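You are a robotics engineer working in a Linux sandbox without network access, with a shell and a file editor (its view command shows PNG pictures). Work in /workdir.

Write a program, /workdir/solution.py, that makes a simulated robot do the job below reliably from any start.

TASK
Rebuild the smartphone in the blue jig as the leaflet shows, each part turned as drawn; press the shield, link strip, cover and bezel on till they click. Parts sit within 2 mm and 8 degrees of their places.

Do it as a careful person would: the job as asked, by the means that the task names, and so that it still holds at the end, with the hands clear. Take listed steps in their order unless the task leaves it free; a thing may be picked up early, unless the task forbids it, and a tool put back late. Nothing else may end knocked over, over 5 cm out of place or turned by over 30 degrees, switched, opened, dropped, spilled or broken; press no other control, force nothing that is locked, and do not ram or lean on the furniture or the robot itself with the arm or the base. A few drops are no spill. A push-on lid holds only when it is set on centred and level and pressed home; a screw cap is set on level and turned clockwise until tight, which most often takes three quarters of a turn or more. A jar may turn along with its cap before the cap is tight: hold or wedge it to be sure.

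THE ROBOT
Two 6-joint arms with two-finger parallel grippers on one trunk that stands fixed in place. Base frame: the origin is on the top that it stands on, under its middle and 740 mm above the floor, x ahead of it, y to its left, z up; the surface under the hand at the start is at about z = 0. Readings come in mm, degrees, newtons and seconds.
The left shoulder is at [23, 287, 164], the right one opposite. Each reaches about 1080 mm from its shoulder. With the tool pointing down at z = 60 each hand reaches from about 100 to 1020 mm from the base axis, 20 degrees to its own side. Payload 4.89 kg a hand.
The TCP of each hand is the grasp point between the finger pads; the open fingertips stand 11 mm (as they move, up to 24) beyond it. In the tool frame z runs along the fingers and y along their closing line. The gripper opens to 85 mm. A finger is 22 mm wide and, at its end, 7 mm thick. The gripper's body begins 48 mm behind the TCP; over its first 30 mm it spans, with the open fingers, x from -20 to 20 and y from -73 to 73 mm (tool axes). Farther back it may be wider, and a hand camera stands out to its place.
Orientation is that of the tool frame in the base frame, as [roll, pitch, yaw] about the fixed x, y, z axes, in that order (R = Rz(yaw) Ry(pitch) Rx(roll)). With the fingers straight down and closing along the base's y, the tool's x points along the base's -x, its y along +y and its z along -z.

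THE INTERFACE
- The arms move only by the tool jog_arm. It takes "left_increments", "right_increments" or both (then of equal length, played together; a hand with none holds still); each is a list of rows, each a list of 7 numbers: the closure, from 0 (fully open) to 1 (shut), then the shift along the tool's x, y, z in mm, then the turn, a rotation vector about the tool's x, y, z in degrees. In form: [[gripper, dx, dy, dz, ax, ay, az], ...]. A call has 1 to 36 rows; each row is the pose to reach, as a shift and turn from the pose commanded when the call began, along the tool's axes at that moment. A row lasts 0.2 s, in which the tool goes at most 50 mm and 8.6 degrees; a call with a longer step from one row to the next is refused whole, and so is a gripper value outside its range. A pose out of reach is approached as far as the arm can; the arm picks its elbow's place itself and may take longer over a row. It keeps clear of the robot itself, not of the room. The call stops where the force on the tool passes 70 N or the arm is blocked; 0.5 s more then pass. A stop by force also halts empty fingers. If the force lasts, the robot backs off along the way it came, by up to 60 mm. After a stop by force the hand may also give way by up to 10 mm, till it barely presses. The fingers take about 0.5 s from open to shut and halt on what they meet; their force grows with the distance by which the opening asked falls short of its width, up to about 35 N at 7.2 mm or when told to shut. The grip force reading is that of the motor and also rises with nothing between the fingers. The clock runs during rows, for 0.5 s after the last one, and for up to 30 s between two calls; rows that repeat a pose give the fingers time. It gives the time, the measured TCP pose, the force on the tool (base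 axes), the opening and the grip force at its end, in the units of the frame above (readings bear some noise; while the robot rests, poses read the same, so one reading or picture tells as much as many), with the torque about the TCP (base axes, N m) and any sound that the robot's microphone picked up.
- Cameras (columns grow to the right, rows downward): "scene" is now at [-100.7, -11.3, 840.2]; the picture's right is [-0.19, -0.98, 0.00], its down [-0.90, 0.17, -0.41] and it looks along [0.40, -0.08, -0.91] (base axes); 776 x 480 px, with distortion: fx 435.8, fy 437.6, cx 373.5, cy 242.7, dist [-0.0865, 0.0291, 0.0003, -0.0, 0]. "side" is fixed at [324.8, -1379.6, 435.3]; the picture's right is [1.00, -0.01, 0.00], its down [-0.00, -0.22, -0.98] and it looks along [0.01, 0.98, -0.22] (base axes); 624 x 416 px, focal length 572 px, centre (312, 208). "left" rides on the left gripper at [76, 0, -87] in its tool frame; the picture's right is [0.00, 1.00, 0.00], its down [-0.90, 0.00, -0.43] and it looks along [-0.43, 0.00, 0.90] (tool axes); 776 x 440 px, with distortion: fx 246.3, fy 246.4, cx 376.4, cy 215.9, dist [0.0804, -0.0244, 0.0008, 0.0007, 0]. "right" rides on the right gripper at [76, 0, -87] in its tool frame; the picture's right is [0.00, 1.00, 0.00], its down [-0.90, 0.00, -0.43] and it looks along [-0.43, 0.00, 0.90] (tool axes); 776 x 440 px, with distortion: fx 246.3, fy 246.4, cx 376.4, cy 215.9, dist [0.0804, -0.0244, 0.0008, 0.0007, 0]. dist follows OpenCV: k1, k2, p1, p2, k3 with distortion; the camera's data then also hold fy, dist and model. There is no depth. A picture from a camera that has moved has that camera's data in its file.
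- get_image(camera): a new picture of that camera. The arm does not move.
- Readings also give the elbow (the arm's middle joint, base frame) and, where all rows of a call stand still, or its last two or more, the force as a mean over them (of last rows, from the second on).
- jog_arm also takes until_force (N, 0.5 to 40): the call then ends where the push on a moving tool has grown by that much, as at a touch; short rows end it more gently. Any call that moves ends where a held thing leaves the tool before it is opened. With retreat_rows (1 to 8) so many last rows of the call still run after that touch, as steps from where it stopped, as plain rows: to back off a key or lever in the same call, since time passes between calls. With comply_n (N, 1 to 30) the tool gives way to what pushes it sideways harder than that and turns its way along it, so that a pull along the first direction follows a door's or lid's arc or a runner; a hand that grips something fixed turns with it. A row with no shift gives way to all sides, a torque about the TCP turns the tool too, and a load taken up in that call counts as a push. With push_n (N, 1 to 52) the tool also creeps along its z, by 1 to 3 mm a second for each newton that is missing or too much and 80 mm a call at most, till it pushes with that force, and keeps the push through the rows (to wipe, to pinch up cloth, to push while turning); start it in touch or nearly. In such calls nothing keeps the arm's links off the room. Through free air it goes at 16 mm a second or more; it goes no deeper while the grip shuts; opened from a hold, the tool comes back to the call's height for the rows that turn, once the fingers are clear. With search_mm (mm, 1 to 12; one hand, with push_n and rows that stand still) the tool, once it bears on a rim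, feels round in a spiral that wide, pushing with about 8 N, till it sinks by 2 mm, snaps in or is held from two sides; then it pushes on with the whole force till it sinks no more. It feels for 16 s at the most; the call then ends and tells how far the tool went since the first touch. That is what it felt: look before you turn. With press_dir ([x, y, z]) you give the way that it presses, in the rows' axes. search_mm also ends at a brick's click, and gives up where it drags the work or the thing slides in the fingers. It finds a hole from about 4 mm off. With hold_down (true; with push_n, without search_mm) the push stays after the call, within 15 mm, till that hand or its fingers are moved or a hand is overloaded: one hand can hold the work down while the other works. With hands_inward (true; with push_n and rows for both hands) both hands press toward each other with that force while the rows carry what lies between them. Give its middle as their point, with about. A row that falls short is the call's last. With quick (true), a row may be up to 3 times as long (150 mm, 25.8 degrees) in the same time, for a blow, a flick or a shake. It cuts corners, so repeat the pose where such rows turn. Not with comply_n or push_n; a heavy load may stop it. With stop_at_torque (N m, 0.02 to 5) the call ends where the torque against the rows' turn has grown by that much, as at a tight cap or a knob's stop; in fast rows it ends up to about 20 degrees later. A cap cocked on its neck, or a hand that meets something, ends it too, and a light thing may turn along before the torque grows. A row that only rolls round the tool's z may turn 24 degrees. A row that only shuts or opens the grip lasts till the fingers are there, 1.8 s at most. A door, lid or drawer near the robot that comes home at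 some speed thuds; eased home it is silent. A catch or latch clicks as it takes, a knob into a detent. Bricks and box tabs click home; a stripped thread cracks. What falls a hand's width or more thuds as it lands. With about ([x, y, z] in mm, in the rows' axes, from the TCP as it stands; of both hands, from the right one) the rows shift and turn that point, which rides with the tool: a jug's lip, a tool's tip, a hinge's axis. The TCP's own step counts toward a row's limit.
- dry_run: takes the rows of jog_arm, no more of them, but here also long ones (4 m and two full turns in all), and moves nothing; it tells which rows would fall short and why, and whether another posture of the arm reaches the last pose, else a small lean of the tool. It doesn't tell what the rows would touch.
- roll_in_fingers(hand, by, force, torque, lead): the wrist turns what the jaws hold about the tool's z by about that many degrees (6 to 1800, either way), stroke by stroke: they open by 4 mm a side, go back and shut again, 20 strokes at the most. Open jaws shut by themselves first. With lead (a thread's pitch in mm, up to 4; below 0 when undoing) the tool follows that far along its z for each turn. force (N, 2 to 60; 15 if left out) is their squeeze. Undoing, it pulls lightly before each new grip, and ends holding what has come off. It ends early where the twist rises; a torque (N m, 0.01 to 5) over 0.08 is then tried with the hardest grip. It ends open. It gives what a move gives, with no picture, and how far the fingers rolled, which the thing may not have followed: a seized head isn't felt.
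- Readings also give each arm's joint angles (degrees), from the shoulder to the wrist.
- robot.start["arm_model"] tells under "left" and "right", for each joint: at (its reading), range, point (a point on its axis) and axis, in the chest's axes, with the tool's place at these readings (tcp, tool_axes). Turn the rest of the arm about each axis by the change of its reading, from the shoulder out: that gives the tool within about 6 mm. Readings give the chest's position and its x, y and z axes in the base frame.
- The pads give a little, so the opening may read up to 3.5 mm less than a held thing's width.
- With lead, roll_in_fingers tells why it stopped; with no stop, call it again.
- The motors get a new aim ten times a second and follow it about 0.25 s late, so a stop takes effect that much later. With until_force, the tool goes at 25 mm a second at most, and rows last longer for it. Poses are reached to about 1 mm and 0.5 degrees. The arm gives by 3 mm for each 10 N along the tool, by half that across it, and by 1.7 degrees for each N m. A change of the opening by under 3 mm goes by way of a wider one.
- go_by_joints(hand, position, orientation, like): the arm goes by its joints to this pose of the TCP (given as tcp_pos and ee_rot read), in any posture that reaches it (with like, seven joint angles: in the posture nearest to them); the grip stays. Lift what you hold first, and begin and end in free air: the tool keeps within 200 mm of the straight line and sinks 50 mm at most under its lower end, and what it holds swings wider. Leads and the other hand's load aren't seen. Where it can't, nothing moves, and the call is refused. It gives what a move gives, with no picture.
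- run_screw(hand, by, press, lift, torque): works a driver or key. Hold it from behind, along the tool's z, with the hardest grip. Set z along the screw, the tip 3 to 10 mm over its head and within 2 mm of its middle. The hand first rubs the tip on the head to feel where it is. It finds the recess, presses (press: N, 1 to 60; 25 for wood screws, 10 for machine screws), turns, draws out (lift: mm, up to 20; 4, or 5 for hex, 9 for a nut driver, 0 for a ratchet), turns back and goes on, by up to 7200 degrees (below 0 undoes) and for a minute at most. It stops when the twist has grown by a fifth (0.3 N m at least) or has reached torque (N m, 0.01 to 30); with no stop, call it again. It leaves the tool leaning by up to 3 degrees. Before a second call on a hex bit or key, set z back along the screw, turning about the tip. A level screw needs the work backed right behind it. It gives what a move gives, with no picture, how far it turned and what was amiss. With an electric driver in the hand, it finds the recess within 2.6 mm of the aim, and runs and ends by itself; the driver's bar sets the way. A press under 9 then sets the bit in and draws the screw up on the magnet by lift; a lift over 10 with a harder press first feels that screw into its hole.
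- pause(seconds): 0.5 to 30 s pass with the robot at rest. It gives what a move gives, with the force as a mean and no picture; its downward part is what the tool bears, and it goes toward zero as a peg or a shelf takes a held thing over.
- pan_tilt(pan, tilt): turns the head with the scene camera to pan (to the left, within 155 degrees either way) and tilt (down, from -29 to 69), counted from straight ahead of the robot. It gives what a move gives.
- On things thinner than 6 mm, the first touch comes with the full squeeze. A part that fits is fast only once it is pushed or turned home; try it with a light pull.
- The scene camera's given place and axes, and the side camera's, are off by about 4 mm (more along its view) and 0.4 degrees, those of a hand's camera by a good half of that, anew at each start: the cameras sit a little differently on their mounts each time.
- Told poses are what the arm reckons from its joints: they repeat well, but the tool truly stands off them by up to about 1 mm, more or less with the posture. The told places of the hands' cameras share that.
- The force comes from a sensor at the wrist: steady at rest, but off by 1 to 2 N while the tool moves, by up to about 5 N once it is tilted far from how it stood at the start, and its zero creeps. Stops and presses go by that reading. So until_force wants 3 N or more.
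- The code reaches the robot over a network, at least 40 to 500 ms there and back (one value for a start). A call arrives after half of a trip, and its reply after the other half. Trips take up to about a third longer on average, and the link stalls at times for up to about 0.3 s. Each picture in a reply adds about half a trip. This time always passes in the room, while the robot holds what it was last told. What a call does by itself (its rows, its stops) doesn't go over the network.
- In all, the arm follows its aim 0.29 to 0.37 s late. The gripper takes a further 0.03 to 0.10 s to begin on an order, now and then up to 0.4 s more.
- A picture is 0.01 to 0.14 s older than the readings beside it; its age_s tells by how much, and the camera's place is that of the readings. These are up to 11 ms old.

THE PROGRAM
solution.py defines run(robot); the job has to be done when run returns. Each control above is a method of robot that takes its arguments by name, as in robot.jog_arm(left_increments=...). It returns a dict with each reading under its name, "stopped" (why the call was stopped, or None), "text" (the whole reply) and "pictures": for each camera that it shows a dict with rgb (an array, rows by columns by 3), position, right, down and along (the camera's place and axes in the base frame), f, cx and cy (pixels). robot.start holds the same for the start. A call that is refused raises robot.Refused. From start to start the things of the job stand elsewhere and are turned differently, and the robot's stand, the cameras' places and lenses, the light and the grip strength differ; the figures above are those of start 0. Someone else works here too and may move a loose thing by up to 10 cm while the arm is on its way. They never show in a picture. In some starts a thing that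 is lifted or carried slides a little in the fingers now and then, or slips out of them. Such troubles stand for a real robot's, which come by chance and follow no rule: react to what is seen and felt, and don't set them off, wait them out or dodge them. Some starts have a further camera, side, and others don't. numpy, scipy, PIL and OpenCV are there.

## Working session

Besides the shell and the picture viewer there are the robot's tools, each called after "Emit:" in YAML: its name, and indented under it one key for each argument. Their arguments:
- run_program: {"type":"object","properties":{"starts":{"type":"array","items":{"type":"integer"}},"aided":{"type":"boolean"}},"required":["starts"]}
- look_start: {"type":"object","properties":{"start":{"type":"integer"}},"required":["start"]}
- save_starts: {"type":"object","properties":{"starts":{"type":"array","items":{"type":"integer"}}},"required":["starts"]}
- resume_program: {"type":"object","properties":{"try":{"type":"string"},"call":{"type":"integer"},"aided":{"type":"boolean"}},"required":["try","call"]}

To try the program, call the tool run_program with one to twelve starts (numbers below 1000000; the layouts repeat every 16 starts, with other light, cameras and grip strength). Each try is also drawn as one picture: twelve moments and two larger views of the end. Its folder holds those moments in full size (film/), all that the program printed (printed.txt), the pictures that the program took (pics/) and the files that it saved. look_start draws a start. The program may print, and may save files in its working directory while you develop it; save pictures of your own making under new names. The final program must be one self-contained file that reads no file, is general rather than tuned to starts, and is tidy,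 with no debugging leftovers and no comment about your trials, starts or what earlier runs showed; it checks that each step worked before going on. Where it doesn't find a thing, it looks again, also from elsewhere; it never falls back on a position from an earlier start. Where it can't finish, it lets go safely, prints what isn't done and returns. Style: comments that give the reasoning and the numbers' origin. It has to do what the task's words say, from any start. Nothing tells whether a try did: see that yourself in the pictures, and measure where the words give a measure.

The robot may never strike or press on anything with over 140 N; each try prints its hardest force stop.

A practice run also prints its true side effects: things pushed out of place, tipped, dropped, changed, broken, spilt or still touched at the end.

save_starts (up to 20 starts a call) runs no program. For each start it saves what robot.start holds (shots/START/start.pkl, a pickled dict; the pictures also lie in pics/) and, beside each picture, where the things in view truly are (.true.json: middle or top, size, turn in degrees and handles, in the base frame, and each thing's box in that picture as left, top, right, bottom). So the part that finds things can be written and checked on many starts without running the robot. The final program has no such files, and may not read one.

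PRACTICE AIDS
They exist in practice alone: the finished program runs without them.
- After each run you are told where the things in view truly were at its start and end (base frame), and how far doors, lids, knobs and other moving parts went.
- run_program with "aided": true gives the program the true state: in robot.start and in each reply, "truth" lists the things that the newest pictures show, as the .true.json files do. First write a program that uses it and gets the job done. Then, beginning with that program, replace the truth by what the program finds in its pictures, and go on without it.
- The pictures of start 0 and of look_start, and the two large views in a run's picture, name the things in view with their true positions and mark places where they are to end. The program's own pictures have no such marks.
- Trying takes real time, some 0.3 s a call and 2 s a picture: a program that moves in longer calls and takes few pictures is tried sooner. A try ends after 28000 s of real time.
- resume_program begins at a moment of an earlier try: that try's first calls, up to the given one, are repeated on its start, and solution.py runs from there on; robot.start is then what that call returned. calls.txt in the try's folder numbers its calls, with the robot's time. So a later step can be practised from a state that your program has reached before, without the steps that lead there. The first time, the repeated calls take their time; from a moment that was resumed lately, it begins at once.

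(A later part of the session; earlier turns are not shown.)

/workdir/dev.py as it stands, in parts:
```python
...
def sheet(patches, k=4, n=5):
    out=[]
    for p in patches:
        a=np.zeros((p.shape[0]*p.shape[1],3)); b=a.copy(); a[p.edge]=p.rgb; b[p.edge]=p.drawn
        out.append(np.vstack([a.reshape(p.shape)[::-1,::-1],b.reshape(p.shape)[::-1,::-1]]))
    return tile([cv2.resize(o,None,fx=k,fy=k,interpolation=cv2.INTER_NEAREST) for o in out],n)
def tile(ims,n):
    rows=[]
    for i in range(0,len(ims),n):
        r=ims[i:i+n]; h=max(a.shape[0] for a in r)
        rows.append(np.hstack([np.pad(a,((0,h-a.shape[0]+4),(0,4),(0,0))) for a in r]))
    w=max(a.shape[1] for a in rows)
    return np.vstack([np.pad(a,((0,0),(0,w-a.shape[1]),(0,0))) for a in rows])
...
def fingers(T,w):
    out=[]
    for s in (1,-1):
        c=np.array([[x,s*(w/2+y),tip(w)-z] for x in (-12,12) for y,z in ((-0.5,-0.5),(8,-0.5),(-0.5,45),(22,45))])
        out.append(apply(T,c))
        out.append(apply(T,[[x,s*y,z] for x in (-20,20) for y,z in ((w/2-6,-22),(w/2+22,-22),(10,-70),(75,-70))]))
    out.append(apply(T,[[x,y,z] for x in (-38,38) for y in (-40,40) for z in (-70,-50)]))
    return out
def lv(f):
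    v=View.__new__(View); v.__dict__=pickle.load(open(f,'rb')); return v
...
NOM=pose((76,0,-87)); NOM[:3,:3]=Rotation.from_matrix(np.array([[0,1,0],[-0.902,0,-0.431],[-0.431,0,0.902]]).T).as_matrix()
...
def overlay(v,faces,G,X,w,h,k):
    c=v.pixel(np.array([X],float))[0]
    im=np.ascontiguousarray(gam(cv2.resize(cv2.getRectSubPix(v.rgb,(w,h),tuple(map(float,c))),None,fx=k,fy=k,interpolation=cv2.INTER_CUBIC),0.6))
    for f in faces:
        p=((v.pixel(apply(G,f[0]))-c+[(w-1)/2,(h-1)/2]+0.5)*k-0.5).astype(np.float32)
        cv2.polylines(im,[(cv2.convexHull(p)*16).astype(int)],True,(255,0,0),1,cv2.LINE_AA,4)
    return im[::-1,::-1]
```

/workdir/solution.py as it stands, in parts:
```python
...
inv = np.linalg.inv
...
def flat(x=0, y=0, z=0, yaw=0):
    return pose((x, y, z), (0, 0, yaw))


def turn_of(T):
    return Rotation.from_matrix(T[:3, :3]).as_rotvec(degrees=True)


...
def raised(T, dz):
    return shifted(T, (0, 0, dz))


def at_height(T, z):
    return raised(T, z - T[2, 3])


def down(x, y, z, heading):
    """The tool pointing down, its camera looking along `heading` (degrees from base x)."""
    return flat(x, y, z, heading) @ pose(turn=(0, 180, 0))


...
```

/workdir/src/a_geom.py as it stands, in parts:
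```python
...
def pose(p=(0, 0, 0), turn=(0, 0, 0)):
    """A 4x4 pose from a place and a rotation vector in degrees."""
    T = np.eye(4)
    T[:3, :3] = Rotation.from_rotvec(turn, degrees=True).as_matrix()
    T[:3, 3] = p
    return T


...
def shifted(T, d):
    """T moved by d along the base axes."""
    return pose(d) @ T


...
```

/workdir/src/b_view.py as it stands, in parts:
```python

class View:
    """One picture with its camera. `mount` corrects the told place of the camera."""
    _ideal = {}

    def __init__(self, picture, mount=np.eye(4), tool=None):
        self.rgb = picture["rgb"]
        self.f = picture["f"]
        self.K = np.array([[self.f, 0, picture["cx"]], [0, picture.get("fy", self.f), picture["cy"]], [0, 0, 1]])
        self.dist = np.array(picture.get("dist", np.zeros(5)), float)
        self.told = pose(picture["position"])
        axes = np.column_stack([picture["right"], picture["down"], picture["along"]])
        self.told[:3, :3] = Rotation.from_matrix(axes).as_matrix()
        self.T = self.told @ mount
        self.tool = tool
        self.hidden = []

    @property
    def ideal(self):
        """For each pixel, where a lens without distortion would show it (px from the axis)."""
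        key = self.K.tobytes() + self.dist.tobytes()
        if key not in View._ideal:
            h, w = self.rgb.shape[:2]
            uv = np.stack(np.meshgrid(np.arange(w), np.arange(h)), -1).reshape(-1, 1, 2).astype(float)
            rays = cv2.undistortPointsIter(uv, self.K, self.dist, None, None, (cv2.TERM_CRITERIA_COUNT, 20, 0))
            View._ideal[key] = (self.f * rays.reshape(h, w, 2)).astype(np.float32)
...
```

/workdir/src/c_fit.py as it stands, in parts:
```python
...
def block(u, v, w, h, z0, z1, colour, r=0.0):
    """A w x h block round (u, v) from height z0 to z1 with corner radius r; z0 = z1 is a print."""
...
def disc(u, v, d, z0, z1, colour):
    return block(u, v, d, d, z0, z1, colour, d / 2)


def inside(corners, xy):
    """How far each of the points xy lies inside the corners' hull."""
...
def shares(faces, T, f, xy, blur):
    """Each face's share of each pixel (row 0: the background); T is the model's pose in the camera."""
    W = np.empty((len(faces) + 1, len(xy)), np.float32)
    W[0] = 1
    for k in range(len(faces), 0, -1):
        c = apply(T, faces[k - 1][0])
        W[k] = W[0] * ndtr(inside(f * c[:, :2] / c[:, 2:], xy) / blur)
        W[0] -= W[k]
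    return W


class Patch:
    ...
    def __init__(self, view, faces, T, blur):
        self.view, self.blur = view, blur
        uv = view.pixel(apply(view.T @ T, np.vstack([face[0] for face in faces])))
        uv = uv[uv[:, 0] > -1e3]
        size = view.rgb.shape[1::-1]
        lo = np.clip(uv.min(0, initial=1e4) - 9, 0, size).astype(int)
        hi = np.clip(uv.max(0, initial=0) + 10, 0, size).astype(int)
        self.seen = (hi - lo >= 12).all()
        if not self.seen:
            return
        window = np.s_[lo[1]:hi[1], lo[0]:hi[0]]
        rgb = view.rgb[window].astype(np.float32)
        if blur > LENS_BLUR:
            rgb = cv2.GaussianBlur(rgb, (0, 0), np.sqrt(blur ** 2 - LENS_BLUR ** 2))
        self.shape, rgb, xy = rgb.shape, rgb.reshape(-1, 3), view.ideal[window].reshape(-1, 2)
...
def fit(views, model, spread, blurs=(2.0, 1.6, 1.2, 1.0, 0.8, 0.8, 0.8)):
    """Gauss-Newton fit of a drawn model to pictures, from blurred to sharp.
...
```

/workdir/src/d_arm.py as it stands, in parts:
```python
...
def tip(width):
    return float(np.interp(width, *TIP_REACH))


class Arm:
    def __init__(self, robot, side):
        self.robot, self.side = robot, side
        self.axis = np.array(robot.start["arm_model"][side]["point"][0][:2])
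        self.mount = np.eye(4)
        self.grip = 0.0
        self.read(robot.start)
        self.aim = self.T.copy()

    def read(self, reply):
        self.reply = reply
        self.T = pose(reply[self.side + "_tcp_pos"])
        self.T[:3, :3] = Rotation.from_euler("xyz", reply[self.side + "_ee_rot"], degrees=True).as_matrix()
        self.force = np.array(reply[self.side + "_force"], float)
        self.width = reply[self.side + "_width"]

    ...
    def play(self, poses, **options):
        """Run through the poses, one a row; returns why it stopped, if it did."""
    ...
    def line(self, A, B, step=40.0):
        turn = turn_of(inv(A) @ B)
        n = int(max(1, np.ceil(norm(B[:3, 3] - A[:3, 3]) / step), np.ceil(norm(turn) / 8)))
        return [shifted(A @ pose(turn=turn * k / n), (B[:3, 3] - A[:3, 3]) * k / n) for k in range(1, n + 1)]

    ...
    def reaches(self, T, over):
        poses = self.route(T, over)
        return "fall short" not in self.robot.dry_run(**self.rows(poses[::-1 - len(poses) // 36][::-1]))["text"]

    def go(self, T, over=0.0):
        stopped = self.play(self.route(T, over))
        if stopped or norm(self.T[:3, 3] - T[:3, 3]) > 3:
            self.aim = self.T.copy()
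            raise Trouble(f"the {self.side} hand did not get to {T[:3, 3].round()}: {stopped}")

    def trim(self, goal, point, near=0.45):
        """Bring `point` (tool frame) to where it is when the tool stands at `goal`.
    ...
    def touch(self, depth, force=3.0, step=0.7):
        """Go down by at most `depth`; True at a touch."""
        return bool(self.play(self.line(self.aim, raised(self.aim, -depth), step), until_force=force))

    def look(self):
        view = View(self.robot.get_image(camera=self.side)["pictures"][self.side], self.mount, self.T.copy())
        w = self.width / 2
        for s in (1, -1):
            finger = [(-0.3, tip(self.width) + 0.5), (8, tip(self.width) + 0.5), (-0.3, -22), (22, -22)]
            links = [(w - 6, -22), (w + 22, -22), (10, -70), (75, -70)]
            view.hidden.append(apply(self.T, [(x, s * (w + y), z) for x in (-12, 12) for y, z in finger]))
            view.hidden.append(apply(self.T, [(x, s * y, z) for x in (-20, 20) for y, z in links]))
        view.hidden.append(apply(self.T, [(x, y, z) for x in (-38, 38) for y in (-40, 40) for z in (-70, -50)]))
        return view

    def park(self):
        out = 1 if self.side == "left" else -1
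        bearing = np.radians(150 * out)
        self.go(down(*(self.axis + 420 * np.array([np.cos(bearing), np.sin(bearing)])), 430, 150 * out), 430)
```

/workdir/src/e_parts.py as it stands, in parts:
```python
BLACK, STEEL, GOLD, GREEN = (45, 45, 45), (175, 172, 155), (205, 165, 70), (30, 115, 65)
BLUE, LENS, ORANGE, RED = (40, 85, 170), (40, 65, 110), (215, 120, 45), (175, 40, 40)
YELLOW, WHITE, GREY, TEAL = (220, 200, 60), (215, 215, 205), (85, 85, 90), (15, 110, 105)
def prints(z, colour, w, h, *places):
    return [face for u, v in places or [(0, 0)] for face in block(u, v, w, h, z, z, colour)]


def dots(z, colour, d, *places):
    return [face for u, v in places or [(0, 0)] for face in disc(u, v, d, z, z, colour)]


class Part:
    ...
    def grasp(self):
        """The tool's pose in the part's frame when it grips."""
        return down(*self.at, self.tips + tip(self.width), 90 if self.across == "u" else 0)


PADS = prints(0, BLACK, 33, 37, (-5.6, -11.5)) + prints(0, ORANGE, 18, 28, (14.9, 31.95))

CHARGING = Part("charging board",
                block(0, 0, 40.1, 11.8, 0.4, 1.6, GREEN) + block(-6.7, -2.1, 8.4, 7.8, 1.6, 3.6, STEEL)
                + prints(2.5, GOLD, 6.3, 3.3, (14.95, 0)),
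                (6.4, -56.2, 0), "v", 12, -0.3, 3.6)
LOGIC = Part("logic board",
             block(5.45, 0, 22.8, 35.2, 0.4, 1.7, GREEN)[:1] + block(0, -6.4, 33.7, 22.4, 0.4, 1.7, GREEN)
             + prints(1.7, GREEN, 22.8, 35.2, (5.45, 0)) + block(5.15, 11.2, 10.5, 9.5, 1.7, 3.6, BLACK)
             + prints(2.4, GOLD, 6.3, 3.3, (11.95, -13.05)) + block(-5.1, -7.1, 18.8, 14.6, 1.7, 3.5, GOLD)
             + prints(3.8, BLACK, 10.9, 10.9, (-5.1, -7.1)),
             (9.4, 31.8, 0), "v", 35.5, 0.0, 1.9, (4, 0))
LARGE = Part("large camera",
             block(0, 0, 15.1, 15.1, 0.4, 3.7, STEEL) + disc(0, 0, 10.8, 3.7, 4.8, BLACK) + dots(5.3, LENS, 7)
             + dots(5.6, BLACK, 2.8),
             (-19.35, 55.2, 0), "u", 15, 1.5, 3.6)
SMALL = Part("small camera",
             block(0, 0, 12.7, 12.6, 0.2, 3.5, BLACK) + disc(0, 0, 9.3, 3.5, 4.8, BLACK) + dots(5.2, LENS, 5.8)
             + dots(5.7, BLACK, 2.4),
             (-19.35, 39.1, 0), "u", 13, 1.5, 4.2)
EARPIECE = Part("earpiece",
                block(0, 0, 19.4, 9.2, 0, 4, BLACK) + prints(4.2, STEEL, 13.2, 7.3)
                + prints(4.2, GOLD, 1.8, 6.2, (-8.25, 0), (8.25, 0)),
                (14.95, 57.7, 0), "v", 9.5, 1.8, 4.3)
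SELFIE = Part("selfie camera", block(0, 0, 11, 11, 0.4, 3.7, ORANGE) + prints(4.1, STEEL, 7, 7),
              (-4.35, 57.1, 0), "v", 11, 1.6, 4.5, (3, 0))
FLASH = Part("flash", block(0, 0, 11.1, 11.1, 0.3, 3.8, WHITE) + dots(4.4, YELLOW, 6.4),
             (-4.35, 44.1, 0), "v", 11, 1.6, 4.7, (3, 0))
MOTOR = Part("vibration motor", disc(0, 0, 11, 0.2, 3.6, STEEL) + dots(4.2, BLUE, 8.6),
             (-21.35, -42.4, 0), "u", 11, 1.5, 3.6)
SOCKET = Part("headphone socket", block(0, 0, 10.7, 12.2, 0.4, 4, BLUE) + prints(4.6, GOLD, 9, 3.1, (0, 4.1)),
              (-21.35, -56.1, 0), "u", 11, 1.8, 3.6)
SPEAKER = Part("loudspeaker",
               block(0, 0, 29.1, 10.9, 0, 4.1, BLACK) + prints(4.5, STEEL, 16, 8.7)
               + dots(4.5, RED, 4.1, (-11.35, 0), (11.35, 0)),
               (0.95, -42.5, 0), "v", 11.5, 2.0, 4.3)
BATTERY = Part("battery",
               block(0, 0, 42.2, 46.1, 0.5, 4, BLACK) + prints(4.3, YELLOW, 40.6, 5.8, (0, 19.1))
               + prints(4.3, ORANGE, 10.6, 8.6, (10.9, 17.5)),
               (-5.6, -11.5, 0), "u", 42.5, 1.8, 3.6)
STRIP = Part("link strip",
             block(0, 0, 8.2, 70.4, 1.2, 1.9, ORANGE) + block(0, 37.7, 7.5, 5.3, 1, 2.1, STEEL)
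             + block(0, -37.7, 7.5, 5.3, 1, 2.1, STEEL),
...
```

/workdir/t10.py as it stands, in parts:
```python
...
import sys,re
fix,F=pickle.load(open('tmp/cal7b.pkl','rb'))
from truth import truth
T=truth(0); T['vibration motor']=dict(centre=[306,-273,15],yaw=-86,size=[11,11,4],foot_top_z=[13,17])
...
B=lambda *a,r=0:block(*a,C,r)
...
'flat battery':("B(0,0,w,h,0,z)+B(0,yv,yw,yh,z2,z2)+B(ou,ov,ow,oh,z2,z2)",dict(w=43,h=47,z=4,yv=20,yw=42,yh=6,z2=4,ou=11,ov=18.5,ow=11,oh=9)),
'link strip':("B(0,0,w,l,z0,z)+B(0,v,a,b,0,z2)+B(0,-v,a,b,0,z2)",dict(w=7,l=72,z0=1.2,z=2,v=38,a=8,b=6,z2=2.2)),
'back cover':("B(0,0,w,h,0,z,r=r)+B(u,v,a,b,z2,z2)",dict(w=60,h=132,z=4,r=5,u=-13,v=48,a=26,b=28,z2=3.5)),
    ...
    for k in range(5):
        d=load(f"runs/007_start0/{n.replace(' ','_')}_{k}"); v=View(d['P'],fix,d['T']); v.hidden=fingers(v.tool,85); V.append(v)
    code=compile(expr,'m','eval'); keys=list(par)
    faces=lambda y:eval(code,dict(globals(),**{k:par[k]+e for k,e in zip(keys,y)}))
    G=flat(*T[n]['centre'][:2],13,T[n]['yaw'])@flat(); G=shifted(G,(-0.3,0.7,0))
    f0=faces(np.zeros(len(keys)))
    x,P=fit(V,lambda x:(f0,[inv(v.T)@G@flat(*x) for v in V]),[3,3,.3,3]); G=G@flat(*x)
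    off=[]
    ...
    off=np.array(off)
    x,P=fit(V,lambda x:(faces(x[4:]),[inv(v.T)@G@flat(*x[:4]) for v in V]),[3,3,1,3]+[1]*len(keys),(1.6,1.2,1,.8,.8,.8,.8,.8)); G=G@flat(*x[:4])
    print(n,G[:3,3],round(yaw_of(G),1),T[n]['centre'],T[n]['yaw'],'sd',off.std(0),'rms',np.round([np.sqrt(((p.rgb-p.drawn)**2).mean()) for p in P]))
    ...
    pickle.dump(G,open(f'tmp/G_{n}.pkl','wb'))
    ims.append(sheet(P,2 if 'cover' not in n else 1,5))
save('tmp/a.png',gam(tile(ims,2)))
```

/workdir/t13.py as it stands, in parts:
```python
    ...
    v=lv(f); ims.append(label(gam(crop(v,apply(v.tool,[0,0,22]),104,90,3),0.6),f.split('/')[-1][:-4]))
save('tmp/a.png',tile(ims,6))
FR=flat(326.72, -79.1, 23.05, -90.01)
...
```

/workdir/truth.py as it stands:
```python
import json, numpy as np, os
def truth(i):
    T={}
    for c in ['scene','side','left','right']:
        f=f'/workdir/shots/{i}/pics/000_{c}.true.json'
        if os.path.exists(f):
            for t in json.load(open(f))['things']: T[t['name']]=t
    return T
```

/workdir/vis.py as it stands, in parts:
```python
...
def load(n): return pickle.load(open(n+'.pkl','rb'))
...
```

View /workdir/tmp/a.png

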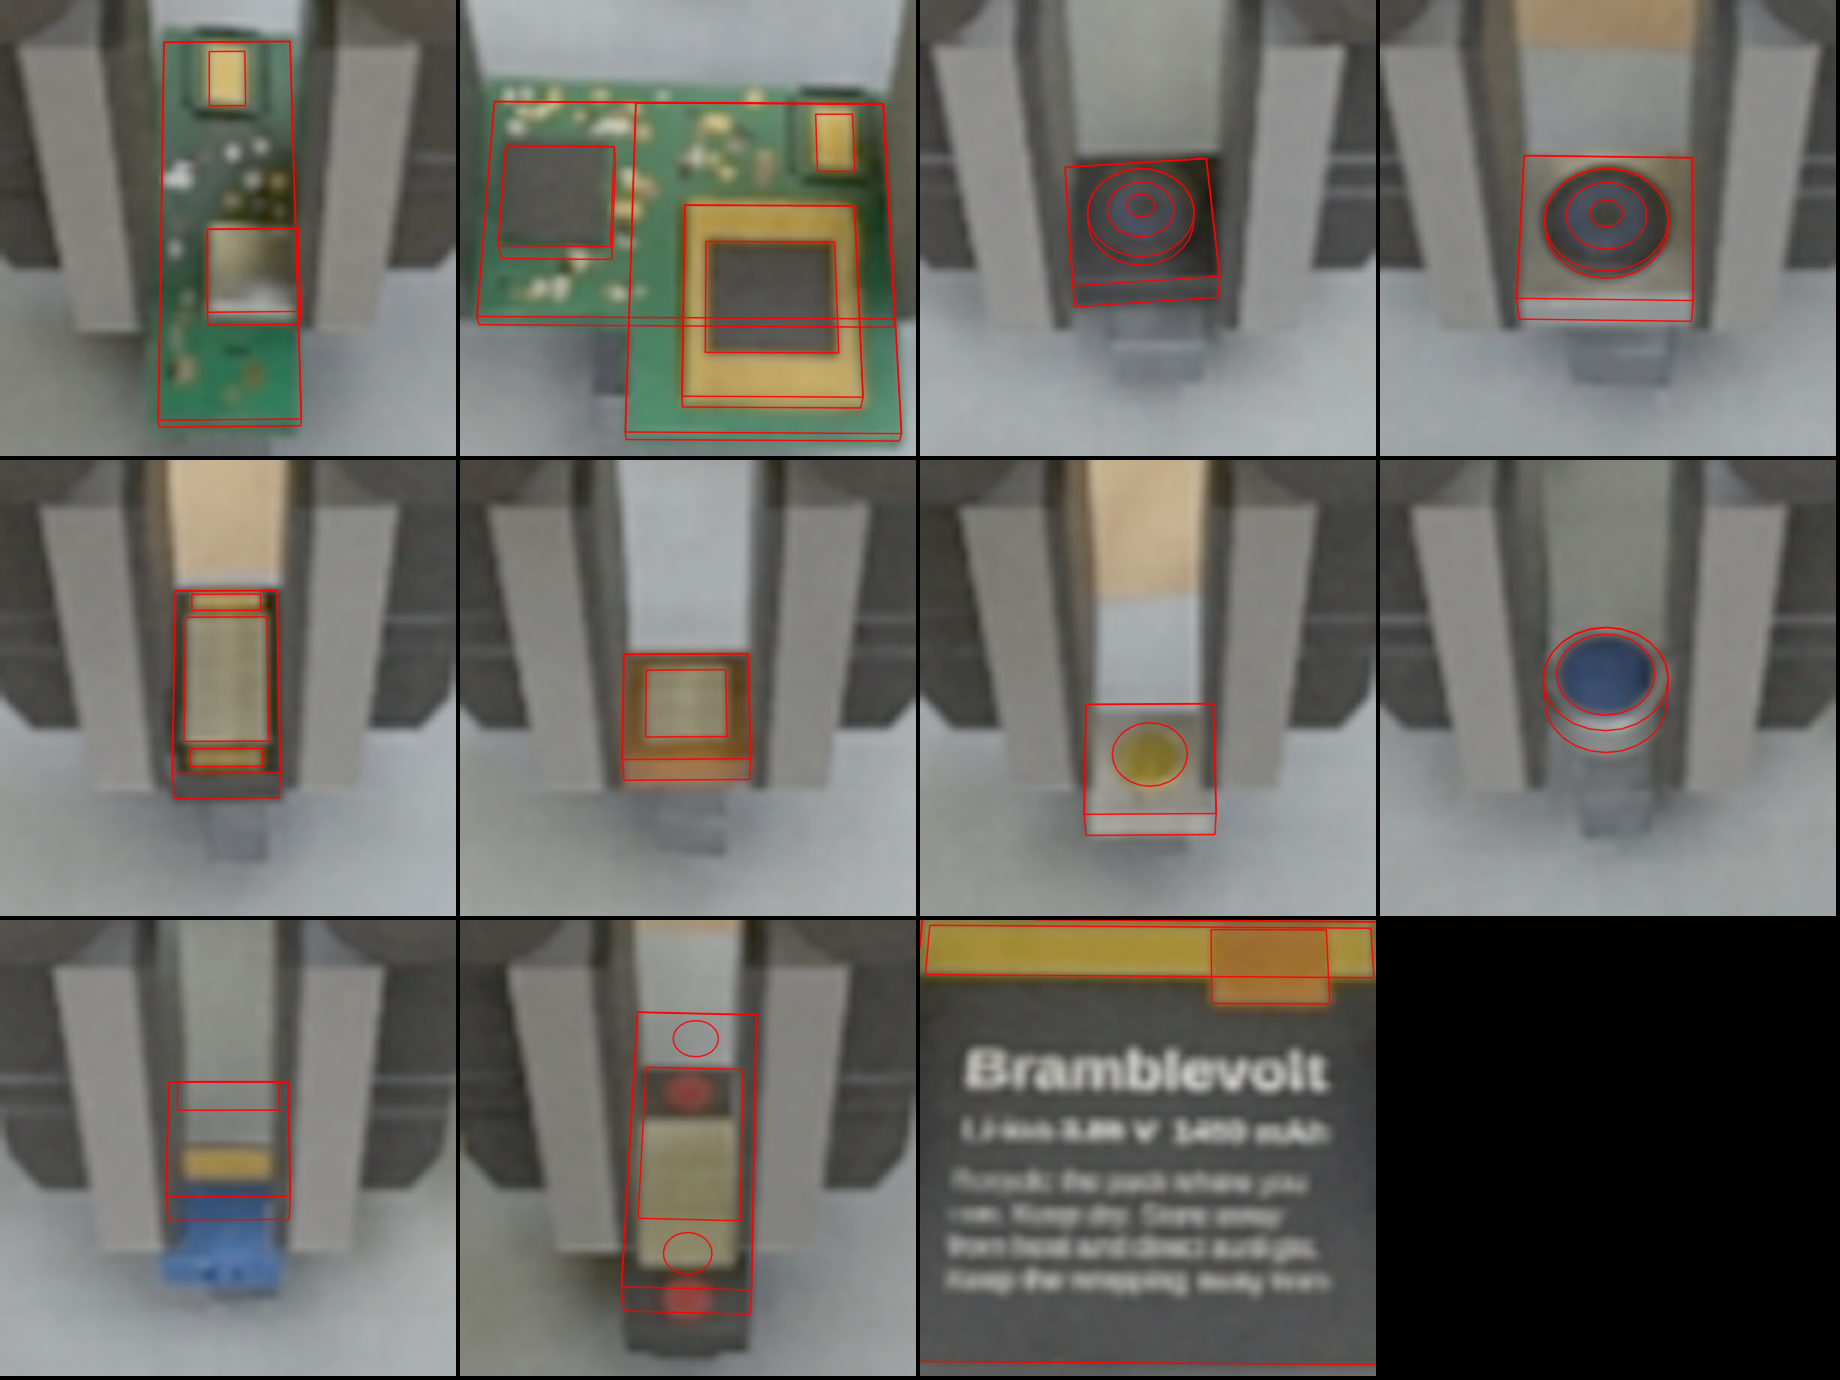

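```bash
cd /workdir; python3 - <<'E'
s=open('src/c_fit.py').read()
s=s.replace('''        W[k] = W[0] * ndtr(inside(f * c[:, :2] / c[:, 2:], xy) / blur)
        W[0] -= W[k]
''','''        left = np.minimum(W[0], ndtr(inside(f * c[:, :2] / c[:, 2:], xy) / -blur))
        W[k], W[0] = W[0] - left, left
''')
open('src/c_fit.py','w').write(s)
s=open('t10.py').read()
s=s.replace("fix,F=pickle.load(open('tmp/cal7b.pkl','rb'))","MT=NOM@pose((-1.48,-1.75,1.45),(-0.35,0.05,-0.12))")
s=s.replace("v=View(d['P'],fix,d['T']); v.hidden=fingers(v.tool,85); V.append(v)","v=View(d['P'],np.eye(4),d['T']); v.T=v.tool@MT; v.hidden=fingers(v.tool,85); V.append(v)\n    nn={'flat battery':'battery','flash module':'flash'}.get(n,n).replace(' ','_')\n    for f in glob.glob(f'runs/012_start0/*_{nn}_[ab].pkl'):\n        v=lv(f); v.T=v.tool@MT; V.append(v)")
s=s.replace("G=shifted(G,(-0.3,0.7,0))","G=shifted(G,(0,0,0))").replace("[3,3,1,3]+[1]*len(keys)","[3,3,1e-3,3]+[1]*len(keys)").replace("[3,3,.3,3]","[3,3,1e-3,3]").replace("B(0,0,w,l,z0,z)","B(0,0,w,l+4,z0,z)")
s=s.replace("ims.append(sheet(P,2 if 'cover' not in n else 1,5))","ff=faces(x[4:]); sz=max(T[n]['size'][:2])*2.6+14; ims+=[overlay(v,ff,G,G[:3,3]+[0,0,2],int(sz),int(sz),310/int(sz)) for v in (V[0],V[1],V[3])]").replace("gam(tile(ims,2))","tile(ims,6)")
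open('t10.py','w').write(s)
E
python3 t10.py
```

```text
large camera [285.03 204.01  13.  ] -56.0 [285.0, 204.0, 16.0] -56.0 sd [0.19 0.07 0.3 ] rms [14. 12. 16. 11. 14. 12. 13.]
     w=14.75 h=14.69 z=3.82 d=11.10 z2=5.13 d2=7.20 z3=5.40 d3=2.73 z4=5.64
small camera [219.08 166.49  13.  ] -60.5 [219.0, 167.0, 16.0] -60.0 sd [0.15 0.13 0.17] rms [ 7.  7.  8.  7. 12.  6.  5.]
     w=12.97 h=12.92 z=3.94 d=9.48 z2=5.31 d2=5.88 z3=5.25 d3=2.37 z4=5.88
selfie camera [255.25 122.63  13.  ] -55.7 [255.0, 123.0, 15.0] -56.0 sd [0.14 0.12 0.29] rms [12.  9.  9.  8. 10.  9.  9.]
     w=11.05 h=10.93 z=3.72 d=7.04 z2=4.11
flash module [282.9   73.99  13.  ] -64.8 [283.0, 74.0, 15.0] -65.0 sd [0.06 0.08 0.3 ] rms [12. 14. 12. 11. 13.  8. 13.]
     w=11.03 h=10.94 z=3.86 d=6.42 z2=4.27
earpiece [340.28 106.64  13.  ] -59.3 [340.0, 107.0, 15.0] -59.0 sd [0.24 0.18 0.13] rms [17. 12. 18. 12. 26. 18. 13.]
     w=19.69 h=9.53 z=4.44 a=13.36 b=7.27 z2=4.42 u=8.17 c=1.92 d=6.27
vibration motor [ 305.98 -273.04   13.  ] -86.7 [306, -273, 15] -86 sd [0.17 0.14 0.7 ] rms [10. 11. 12. 13. 10.  9. 12.]
     w=10.60 z=2.79 d=8.55 z2=4.15
headphone socket [ 251.92 -278.03   13.  ] -87.6 [252.0, -278.0, 15.0] -88.0 sd [0.14 0.09 0.29] rms [13.  9. 11.  9. 10. 12.  9.]
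     w=10.95 h=12.20 z=3.88 v=4.23 a=9.02 b=3.02 z2=4.51
loudspeaker [ 231.11 -352.37   13.  ] -81.5 [231.0, -352.0, 15.0] -82.0 sd [0.17 0.1  0.1 ] rms [15. 10. 14. 10. 13. 13. 14.]
     w=29.65 h=11.51 z=4.34 a=16.00 b=8.70 z2=4.65 u=11.36 d=4.10
steel shield [229.06  43.67  13.  ] -60.4 [229.0, 43.0, 14.0] -60.0 sd [0.27 0.17 0.31] rms [21. 13. 18. 17. 12.]
     w=22.04 h=17.85 z=1.51 u=7.04 v=4.96 d=0.56 z2=2.16
logic board [312.9  155.34  13.  ] -56.3 [313.0, 155.0, 15.0] -56.0 sd [0.16 0.06 0.11] rms [15. 11. 15. 15. 16. 17. 14.]
     w=34.33 h=36.12 z=1.66 w2=23.51 h2=22.94 cu=5.08 cv=11.23 cw=10.91 ch=10.01 cz=3.22 ku=11.80 kv=-13.16 kw=6.39 kh=3.35 kz=2.47 fu=-5.21 fv=-7.12 fw=18.24 fh=14.24 fz=3.76 d=10.89 dz=3.80
charging board [ 184.91 -290.47   13.  ] -84.0 [185.0, -291.0, 15.0] -84.0 sd [0.18 0.07 0.35] rms [12. 17. 15. 13. 10. 14. 15.]
     w=40.42 h=11.94 z=2.55 cu=-6.68 cv=-1.95 cw=8.04 ch=7.19 cz=3.75 ku=15.11 kv=0.24 kw=6.33 kh=3.25 kz=2.80
camera bezel [147.68 126.15  13.  ] -60.5 [148.0, 126.0, 15.0] -60.0 sd [0.08 0.1  0.07] rms [12. 11. 12. 15. 14.]
     w=29.84 h=32.42 z0=2.66 z=3.04 u=-6.56 v=7.71 d=11.83 e=10.13 z2=4.07 u2=-6.54 v2=-8.26 d2=10.17 e2=8.50 yu=8.35 yv=-3.29 yw=4.17 yh=13.13
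sim tray [160.53  58.56  13.  ] -60.4 [161.0, 58.0, 14.0] -60.0 sd [0.14 0.12 0.09] rms [11.  9. 12.  9. 12.]
     w=21.83 h=14.45 z=1.11 gu=1.84 gw=12.38 gh=8.84 gz=1.72 cu=-9.92 cw=1.70 ch=16.11 z0=0.12 z1=1.85
flat battery [ 371.45 -244.65   13.  ] -80.8 [372.0, -245.0, 15.0] -81.0 sd [0.08 0.25 0.09] rms [14.  8. 14. 12. 13. 14.  9.]
     w=42.53 h=46.07 z=3.95 yv=19.33 yw=40.63 yh=5.84 z2=4.71 ou=10.95 ov=17.82 ow=10.61 oh=8.84
link strip [ 277.24 -225.53   13.  ] -84.5 [278.0, -226.0, 14.0] -85.0 sd [0.15 0.13 0.15] rms [11. 10. 13.  9. 10.]
     w=8.10 l=72.28 z0=1.94 z=2.02 v=37.76 a=7.84 b=5.89 z2=2.11
back cover [ 344.84 -341.57   13.  ] -84.6 [345.0, -342.0, 15.0] -85.0 sd [0.2  0.33 0.15] rms [ 6.  9.  9. 10. 10.]
     w=59.66 h=131.84 z=3.44 r=2.95 u=-12.79 v=47.35 a=25.18 b=27.73 z2=3.96
```

```bash
cd /workdir; python3 - <<'E'
s=open('src/b_view.py').read()
a=s.index('class View'); b=s.index('    @property')
s=s[:a]+'''def told_pose(picture):
    T = pose(picture["position"])
    T[:3, :3] = Rotation.from_matrix(np.column_stack([picture[k] for k in ("right", "down", "along")])).as_matrix()
    return T


class View:
    """One picture of a hand's camera, with the poses of that camera (T) and of the tool."""
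    _ideal = {}

    def __init__(self, picture, tool, mount):
        self.rgb, self.f = picture["rgb"], picture["f"]
        self.K = np.array([[self.f, 0, picture["cx"]], [0, picture.get("fy", self.f), picture["cy"]], [0, 0, 1]])
        self.dist = np.array(picture.get("dist", np.zeros(5)), float)
        self.tool, self.T = tool, tool @ mount
        self.hidden = []

'''+s[b:]
open('src/b_view.py','w').write(s)
s=open('src/d_arm.py').read()
s=s.replace("        self.mount = np.eye(4)\n","").replace("        self.aim = self.T.copy()\n\n    def read","        self.aim = self.T.copy()\n        self.mount = inv(self.T) @ told_pose(robot.start[\"pictures\"][side])\n\n    def read")
s=s.replace("self.mount, self.T.copy())","self.T.copy(), self.mount)")
open('src/d_arm.py','w').write(s)
s=open('src/c_fit.py').read()
s=s.replace("uv.min(0, initial=1e4) - 9","uv.min(0, initial=1e4) - 6 - 3 * blur").replace("uv.max(0, initial=0) + 10","uv.max(0, initial=0) + 7 + 3 * blur")
open('src/c_fit.py','w').write(s)
s=open('src/e_parts.py').read()
a=s.index('CHARGING = Part')
s=s[:a]+'''CHARGING = Part("charging board",
                block(0, 0, 40.5, 12, 0, 2, GREEN) + block(-6.7, -2, 8.1, 7.4, 2, 3.8, STEEL)
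                + prints(2.6, GOLD, 6.3, 3.3, (15.05, 0.1)),
                (6.4, -56.2, 0), "v", 12.4, -0.5, 4.4)
LOGIC = Part("logic board",
             block(5.4, 0, 23.5, 36, 0, 1.9, GREEN)[:1] + block(0, -6.55, 34.3, 22.9, 0, 1.9, GREEN)
             + prints(1.9, GREEN, 23.5, 36, (5.4, 0)) + block(5.1, 11.2, 10.9, 10, 1.9, 3.2, BLACK)
             + prints(2.5, GOLD, 6.4, 3.35, (11.8, -13.15)) + block(-5.2, -7.1, 18.3, 14.3, 1.9, 3.75, GOLD)
             + prints(3.8, BLACK, 10.9, 10.9, (-5.2, -7.1)),
             (9.4, 31.8, 0), "v", 36, -0.5, 4.0, (4, 0))
LARGE = Part("large camera",
             block(0, 0, 14.8, 14.8, 0, 3.9, STEEL) + disc(0, 0, 11.1, 3.9, 5.2, BLACK) + dots(5.4, LENS, 7.2)
             + dots(5.7, BLACK, 2.7),
             (-19.35, 55.2, 0), "u", 15, 0.7, 4.4)
SMALL = Part("small camera",
             block(0, 0, 13, 13, 0, 3.9, BLACK) + disc(0, 0, 9.5, 3.9, 5.2, BLACK) + dots(5.4, LENS, 5.9)
             + dots(5.7, BLACK, 2.4),
             (-19.35, 39.1, 0), "u", 13, 0.7, 4.4)
EARPIECE = Part("earpiece",
                block(0, 0, 19.8, 9.7, 0, 4.2, BLACK) + prints(4.4, STEEL, 13.35, 7.3)
                + prints(4.4, GOLD, 1.9, 6.3, (-8.2, 0), (8.2, 0)),
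                (14.95, 57.7, 0), "v", 10, 1.0, 4.4)
SELFIE = Part("selfie camera", block(0, 0, 11, 11, 0, 3.8, ORANGE) + prints(4.1, STEEL, 7, 7),
              (-4.35, 57.1, 0), "v", 11, 0.7, 4.5, (3, 0))
FLASH = Part("flash", block(0, 0, 11, 11, 0, 3.85, WHITE) + dots(4.25, YELLOW, 6.4),
             (-4.35, 44.1, 0), "v", 11, 0.7, 4.7, (3, 0))
MOTOR = Part("vibration motor", disc(0, 0, 10.8, 0, 3.6, STEEL) + dots(4.15, BLUE, 8.55),
             (-21.35, -42.4, 0), "u", 11, 0.7, 4.4)
SOCKET = Part("headphone socket", block(0, 0, 11, 12.4, 0, 4.1, BLUE) + prints(4.5, GOLD, 9, 3, (0, 4.2)),
              (-21.35, -56.1, 0), "u", 11, 0.9, 4.4)
SPEAKER = Part("loudspeaker",
               block(0, 0, 29.7, 11.6, 0, 4.3, BLACK) + prints(4.6, STEEL, 16, 8.7)
               + dots(4.6, RED, 4.1, (-11.35, 0), (11.35, 0)),
               (0.95, -42.5, 0), "v", 12, 1.0, 4.4)
BATTERY = Part("battery",
               block(0, 0, 42.7, 46.4, 0, 4.2, BLACK) + prints(4.5, YELLOW, 40.6, 5.85, (0, 19.35))
               + prints(4.5, ORANGE, 10.6, 8.85, (10.95, 17.85)),
               (-5.6, -11.5, 0), "u", 43, 1.0, 4.4)
STRIP = Part("link strip",
             block(0, 0, 8.1, 76, 1.4, 2, ORANGE) + block(0, 37.75, 7.9, 5.9, 1.4, 2.1, STEEL)
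             + block(0, -37.75, 7.9, 5.9, 1.4, 2.1, STEEL),
             (21.35, -18.75, 2.2), "u", 8, -0.7, 4.9)
SHIELD = Part("steel shield",
              block(0, 0, 22, 18, 1, 2.3, STEEL)
              + dots(2.35, BLACK, 0.8, *[(u, v) for u in (-7, 0, 7) for v in (-4.95, 4.95)]),
              (4.2, 24.7, 1.9), "u", 22, -0.5, 4.9)
COVER = Part("back cover", block(0, 0, 59.7, 131.8, 0, 3.6, TEAL, 3) + prints(3.8, GREY, 25.2, 27.7, (-12.8, 47.3)),
             (0, 0, 3), "u", 60, 0.0, 4.0)
BEZEL = Part("camera bezel",
             block(0, 0, 29.8, 32.4, 2, 3.4, BLACK, 2) + dots(4.05, STEEL, 11.85, (-6.55, 7.7))
             + dots(4.05, LENS, 10.1, (-6.55, 7.7)) + dots(4.05, STEEL, 10.2, (-6.55, -8.25))
             + dots(4.05, LENS, 8.5, (-6.55, -8.25)) + prints(4.05, YELLOW, 4.2, 13.1, (8.35, -3.3)),
             (-12.8, 47.3, 5), "u", 30, 0.8, 7.5)
TRAY = Part("SIM tray",
            block(0.4, 0, 21, 14.4, 0, 1.4, GREY) + prints(1.7, GOLD, 12.4, 8.85, (1.85, 0))
            + block(-9.9, 0, 1.7, 16.1, -0.5, 2.3, RED),
            (-21, 22.3, 0.5), "v", 15, -1.0, 0, (-16, 0))
PARTS = [CHARGING, LOGIC, SMALL, LARGE, EARPIECE, SELFIE, FLASH, MOTOR, SOCKET, SPEAKER, BATTERY, STRIP, SHIELD,
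         COVER, BEZEL, TRAY]
'''
open('src/e_parts.py','w').write(s)
E
cat > src/z_lib.py <<'E'


import pickle
np.set_printoptions(suppress=True, linewidth=200, precision=2)
WHERE = {"charging board": (185, -290.5, -84), "logic board": (312.9, 155.3, -56.3), "small camera": (219, 166.5, -60.4),
         "large camera": (285, 204, -56), "earpiece": (340.2, 106.6, -59.4), "selfie camera": (255.2, 122.6, -55.7),
         "flash": (282.9, 74, -64.5), "vibration motor": (306, -273, -86), "headphone socket": (251.9, -278, -87.6),
         "loudspeaker": (231, -352.4, -81.6), "battery": (371.5, -244.7, -80.8), "link strip": (277.3, -225.5, -84.6),
         "steel shield": (229, 43.5, -60.6), "back cover": (344.8, -341.6, -84.6), "camera bezel": (147.7, 126.1, -60.5),
         "SIM tray": (160.5, 58.6, -60.6)}
N = [0]
S = {}
def keep(arm, tag):
    v = arm.look(); N[0] += 1
    pickle.dump(v.__dict__, open(f"{N[0]:03d}_{tag.replace(' ', '_')}.pkl", "wb"))
    return v
def six(T): return np.r_[T[:3, 3], turn_of(T)]
def refine(views, faces, G, spread):
    x, P = fit(views, lambda x: (faces, [inv(v.T) @ G @ pose(x[:3], x[3:]) for v in views]), spread)
    return G @ pose(x[:3], x[3:])
def feel(L, u, v, h, z0, depth, tag):
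    F = S["F"]
    L.grip = 1.0
    L.go(F @ down(u, v, z0 + 23.9, h), F[2, 3] + 40)
    hit = L.touch(depth); z = L.T[2, 3] - 23.9 - F[2, 3]
    print("feel", tag, hit, round(z, 2), L.force)
    return z
def calibrate(L, F):
    S["F"] = F
    F = raised(F, feel(L, -5.6, -11.5, 90, 5, 10, "floor"))
    L.grip = 0
    views = []
    for u, v, h in ((0, -10, 90), (0, 65, 90), (65, 10, 0), (0, 10, 0), (-65, 10, 180), (0, 10, 180)):
        L.go(F @ down(u, v, 35, h), F[2, 3] + 35); views.append(keep(L, "cal"))
    x, P = fit(views, lambda x: (PADS, [inv(v.tool @ L.mount @ pose(x[:3], x[3:6])) @ F @ flat(x[6], x[7], 0, x[8]) for v in views]),
               [3, 3, 3, .5, .5, .5, 5, 5, 5], (6, 5, 4, 3, 2, 1.5, 1, .8, .8, .8))
    L.mount = L.mount @ pose(x[:3], x[3:6]); S["F"] = F @ flat(x[6], x[7], 0, x[8])
    print("mount", six(L.mount).tolist(), "frame", six(S["F"]).tolist())
    for v in views:
        v.T = v.tool @ L.mount
    print(np.array([six(inv(S["F"]) @ refine([v], PADS, S["F"], [2, 2, 1e-3, 1e-3, 1e-3, 2]))[[0, 1, 5]] for v in views]).T)
def in_hand(L, part, H, tag):
    c = keep(L, part.name + " " + tag)
    x, P = fit([c], lambda x: (part.faces, [inv(L.mount) @ pose((0.5 * x[0], 0, 0.73 * x[0])) @ H]), [2])
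    print(" in hand", tag, x, L.width)
    return pose((0.5 * x[0], 0, 0.73 * x[0])) @ H
def pick(L, part, G=None, squeeze=2.5):
    if G is None:
        x, y, yaw = WHERE[part.name]; G = flat(x, y, 13, yaw)
    T = raised(G @ part.grasp(), 10)
    L.grip = max(0, 1 - (part.width + 22) / 85)
    A = next(A for A in (raised(T, 4) @ pose(turn=(0, 0, t)) @ pose((-70, 0, 0)) for t in (0, -90, 90)) if L.reaches(A, 65))
    L.go(A, 65); a = keep(L, part.name + " a")
    L.go(T); b = keep(L, part.name + " b")
    G = refine([a, b], part.faces, G, [3, 3, 2, .01, .01, 3]); print(part.name, "at", six(G))
    T = G @ part.grasp()
    L.grip = max(0, 1 - (part.width + 6) / 85)
    L.go(T)
    L.grip = 1 - (part.width - squeeze) / 85; L.play([L.aim] * 3)
    H = inv(L.T) @ G; nominal = inv(part.grasp())
    print(" grip", L.width, L.reply["left_gripper_force"], L.force, "off", (H - nominal)[:3, 3])
    H[1, 3], H[:3, :3] = nominal[1, 3], nominal[:3, :3]
    L.go(raised(L.aim, 8))
    return H
def place(L, part, H, seat=None):
    F = S["F"]
    seat = F @ (part.seat if seat is None else seat)
    T = at_height(seat @ inv(H), F[2, 3] + part.clear + tip(part.width))
    L.go(raised(T, 5), 65)
    H = in_hand(L, part, H, "d")
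    T = at_height(seat @ inv(H), F[2, 3] + part.clear + tip(part.width))
    L.go(T); print(" trim", L.trim(T, H[:3, 3], 0.6), "force", L.force, "at", six(inv(seat) @ L.T @ H))
    L.grip = 1 - (part.width + 3) / 85; L.play([L.aim] * 2); print(" sound", L.reply.get("sound"))
    return check(L, part, seat)
def check(L, part, seat):
    T = raised(seat @ part.grasp(), 12)
    L.play(L.line(L.aim, raised(L.aim, 8))); L.grip = max(0, 1 - (part.width + 30) / 85)
    L.go(T); e = keep(L, part.name + " e")
    L.go(T @ pose((-70, 0, 0))); f = keep(L, part.name + " f")
    G = refine([e, f], part.faces, seat, [2, 2, 2, 4, 4, 5]); print(" seated", six(inv(seat) @ G))
    return G
E
cat > src/z_dev.py <<'E'
def run(robot):
    L, R = Arm(robot, "left"), Arm(robot, "right")
    R.park(); L.go(down(400, 150, 400, 0), 400)
    calibrate(L, flat(327, -80, 23, -90))
    for u, v, h, tag in ((8, 13, 90, "rib"), (-33, -12, 90, "left wall"), (34, -12, 90, "right wall"), (0, 70, 0, "top wall"), (-18, 22, 90, "cage"), (-38, -60, 90, "block")):
        feel(L, u, v, h, 6, 12, tag)
    for part in PARTS[:11]:
        place(L, part, pick(L, part))
E
cat > mk.sh <<'E'
#!/bin/bash
cd /workdir; cat src/[a-y]_*.py src/z_lib.py ${1:-src/z_dev.py} > solution.py; python3 -c "import ast;ast.parse(open('solution.py').read())"; wc -l solution.py; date
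E
./mk.sh
```

```text
516 solution.py
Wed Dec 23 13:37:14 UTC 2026
```

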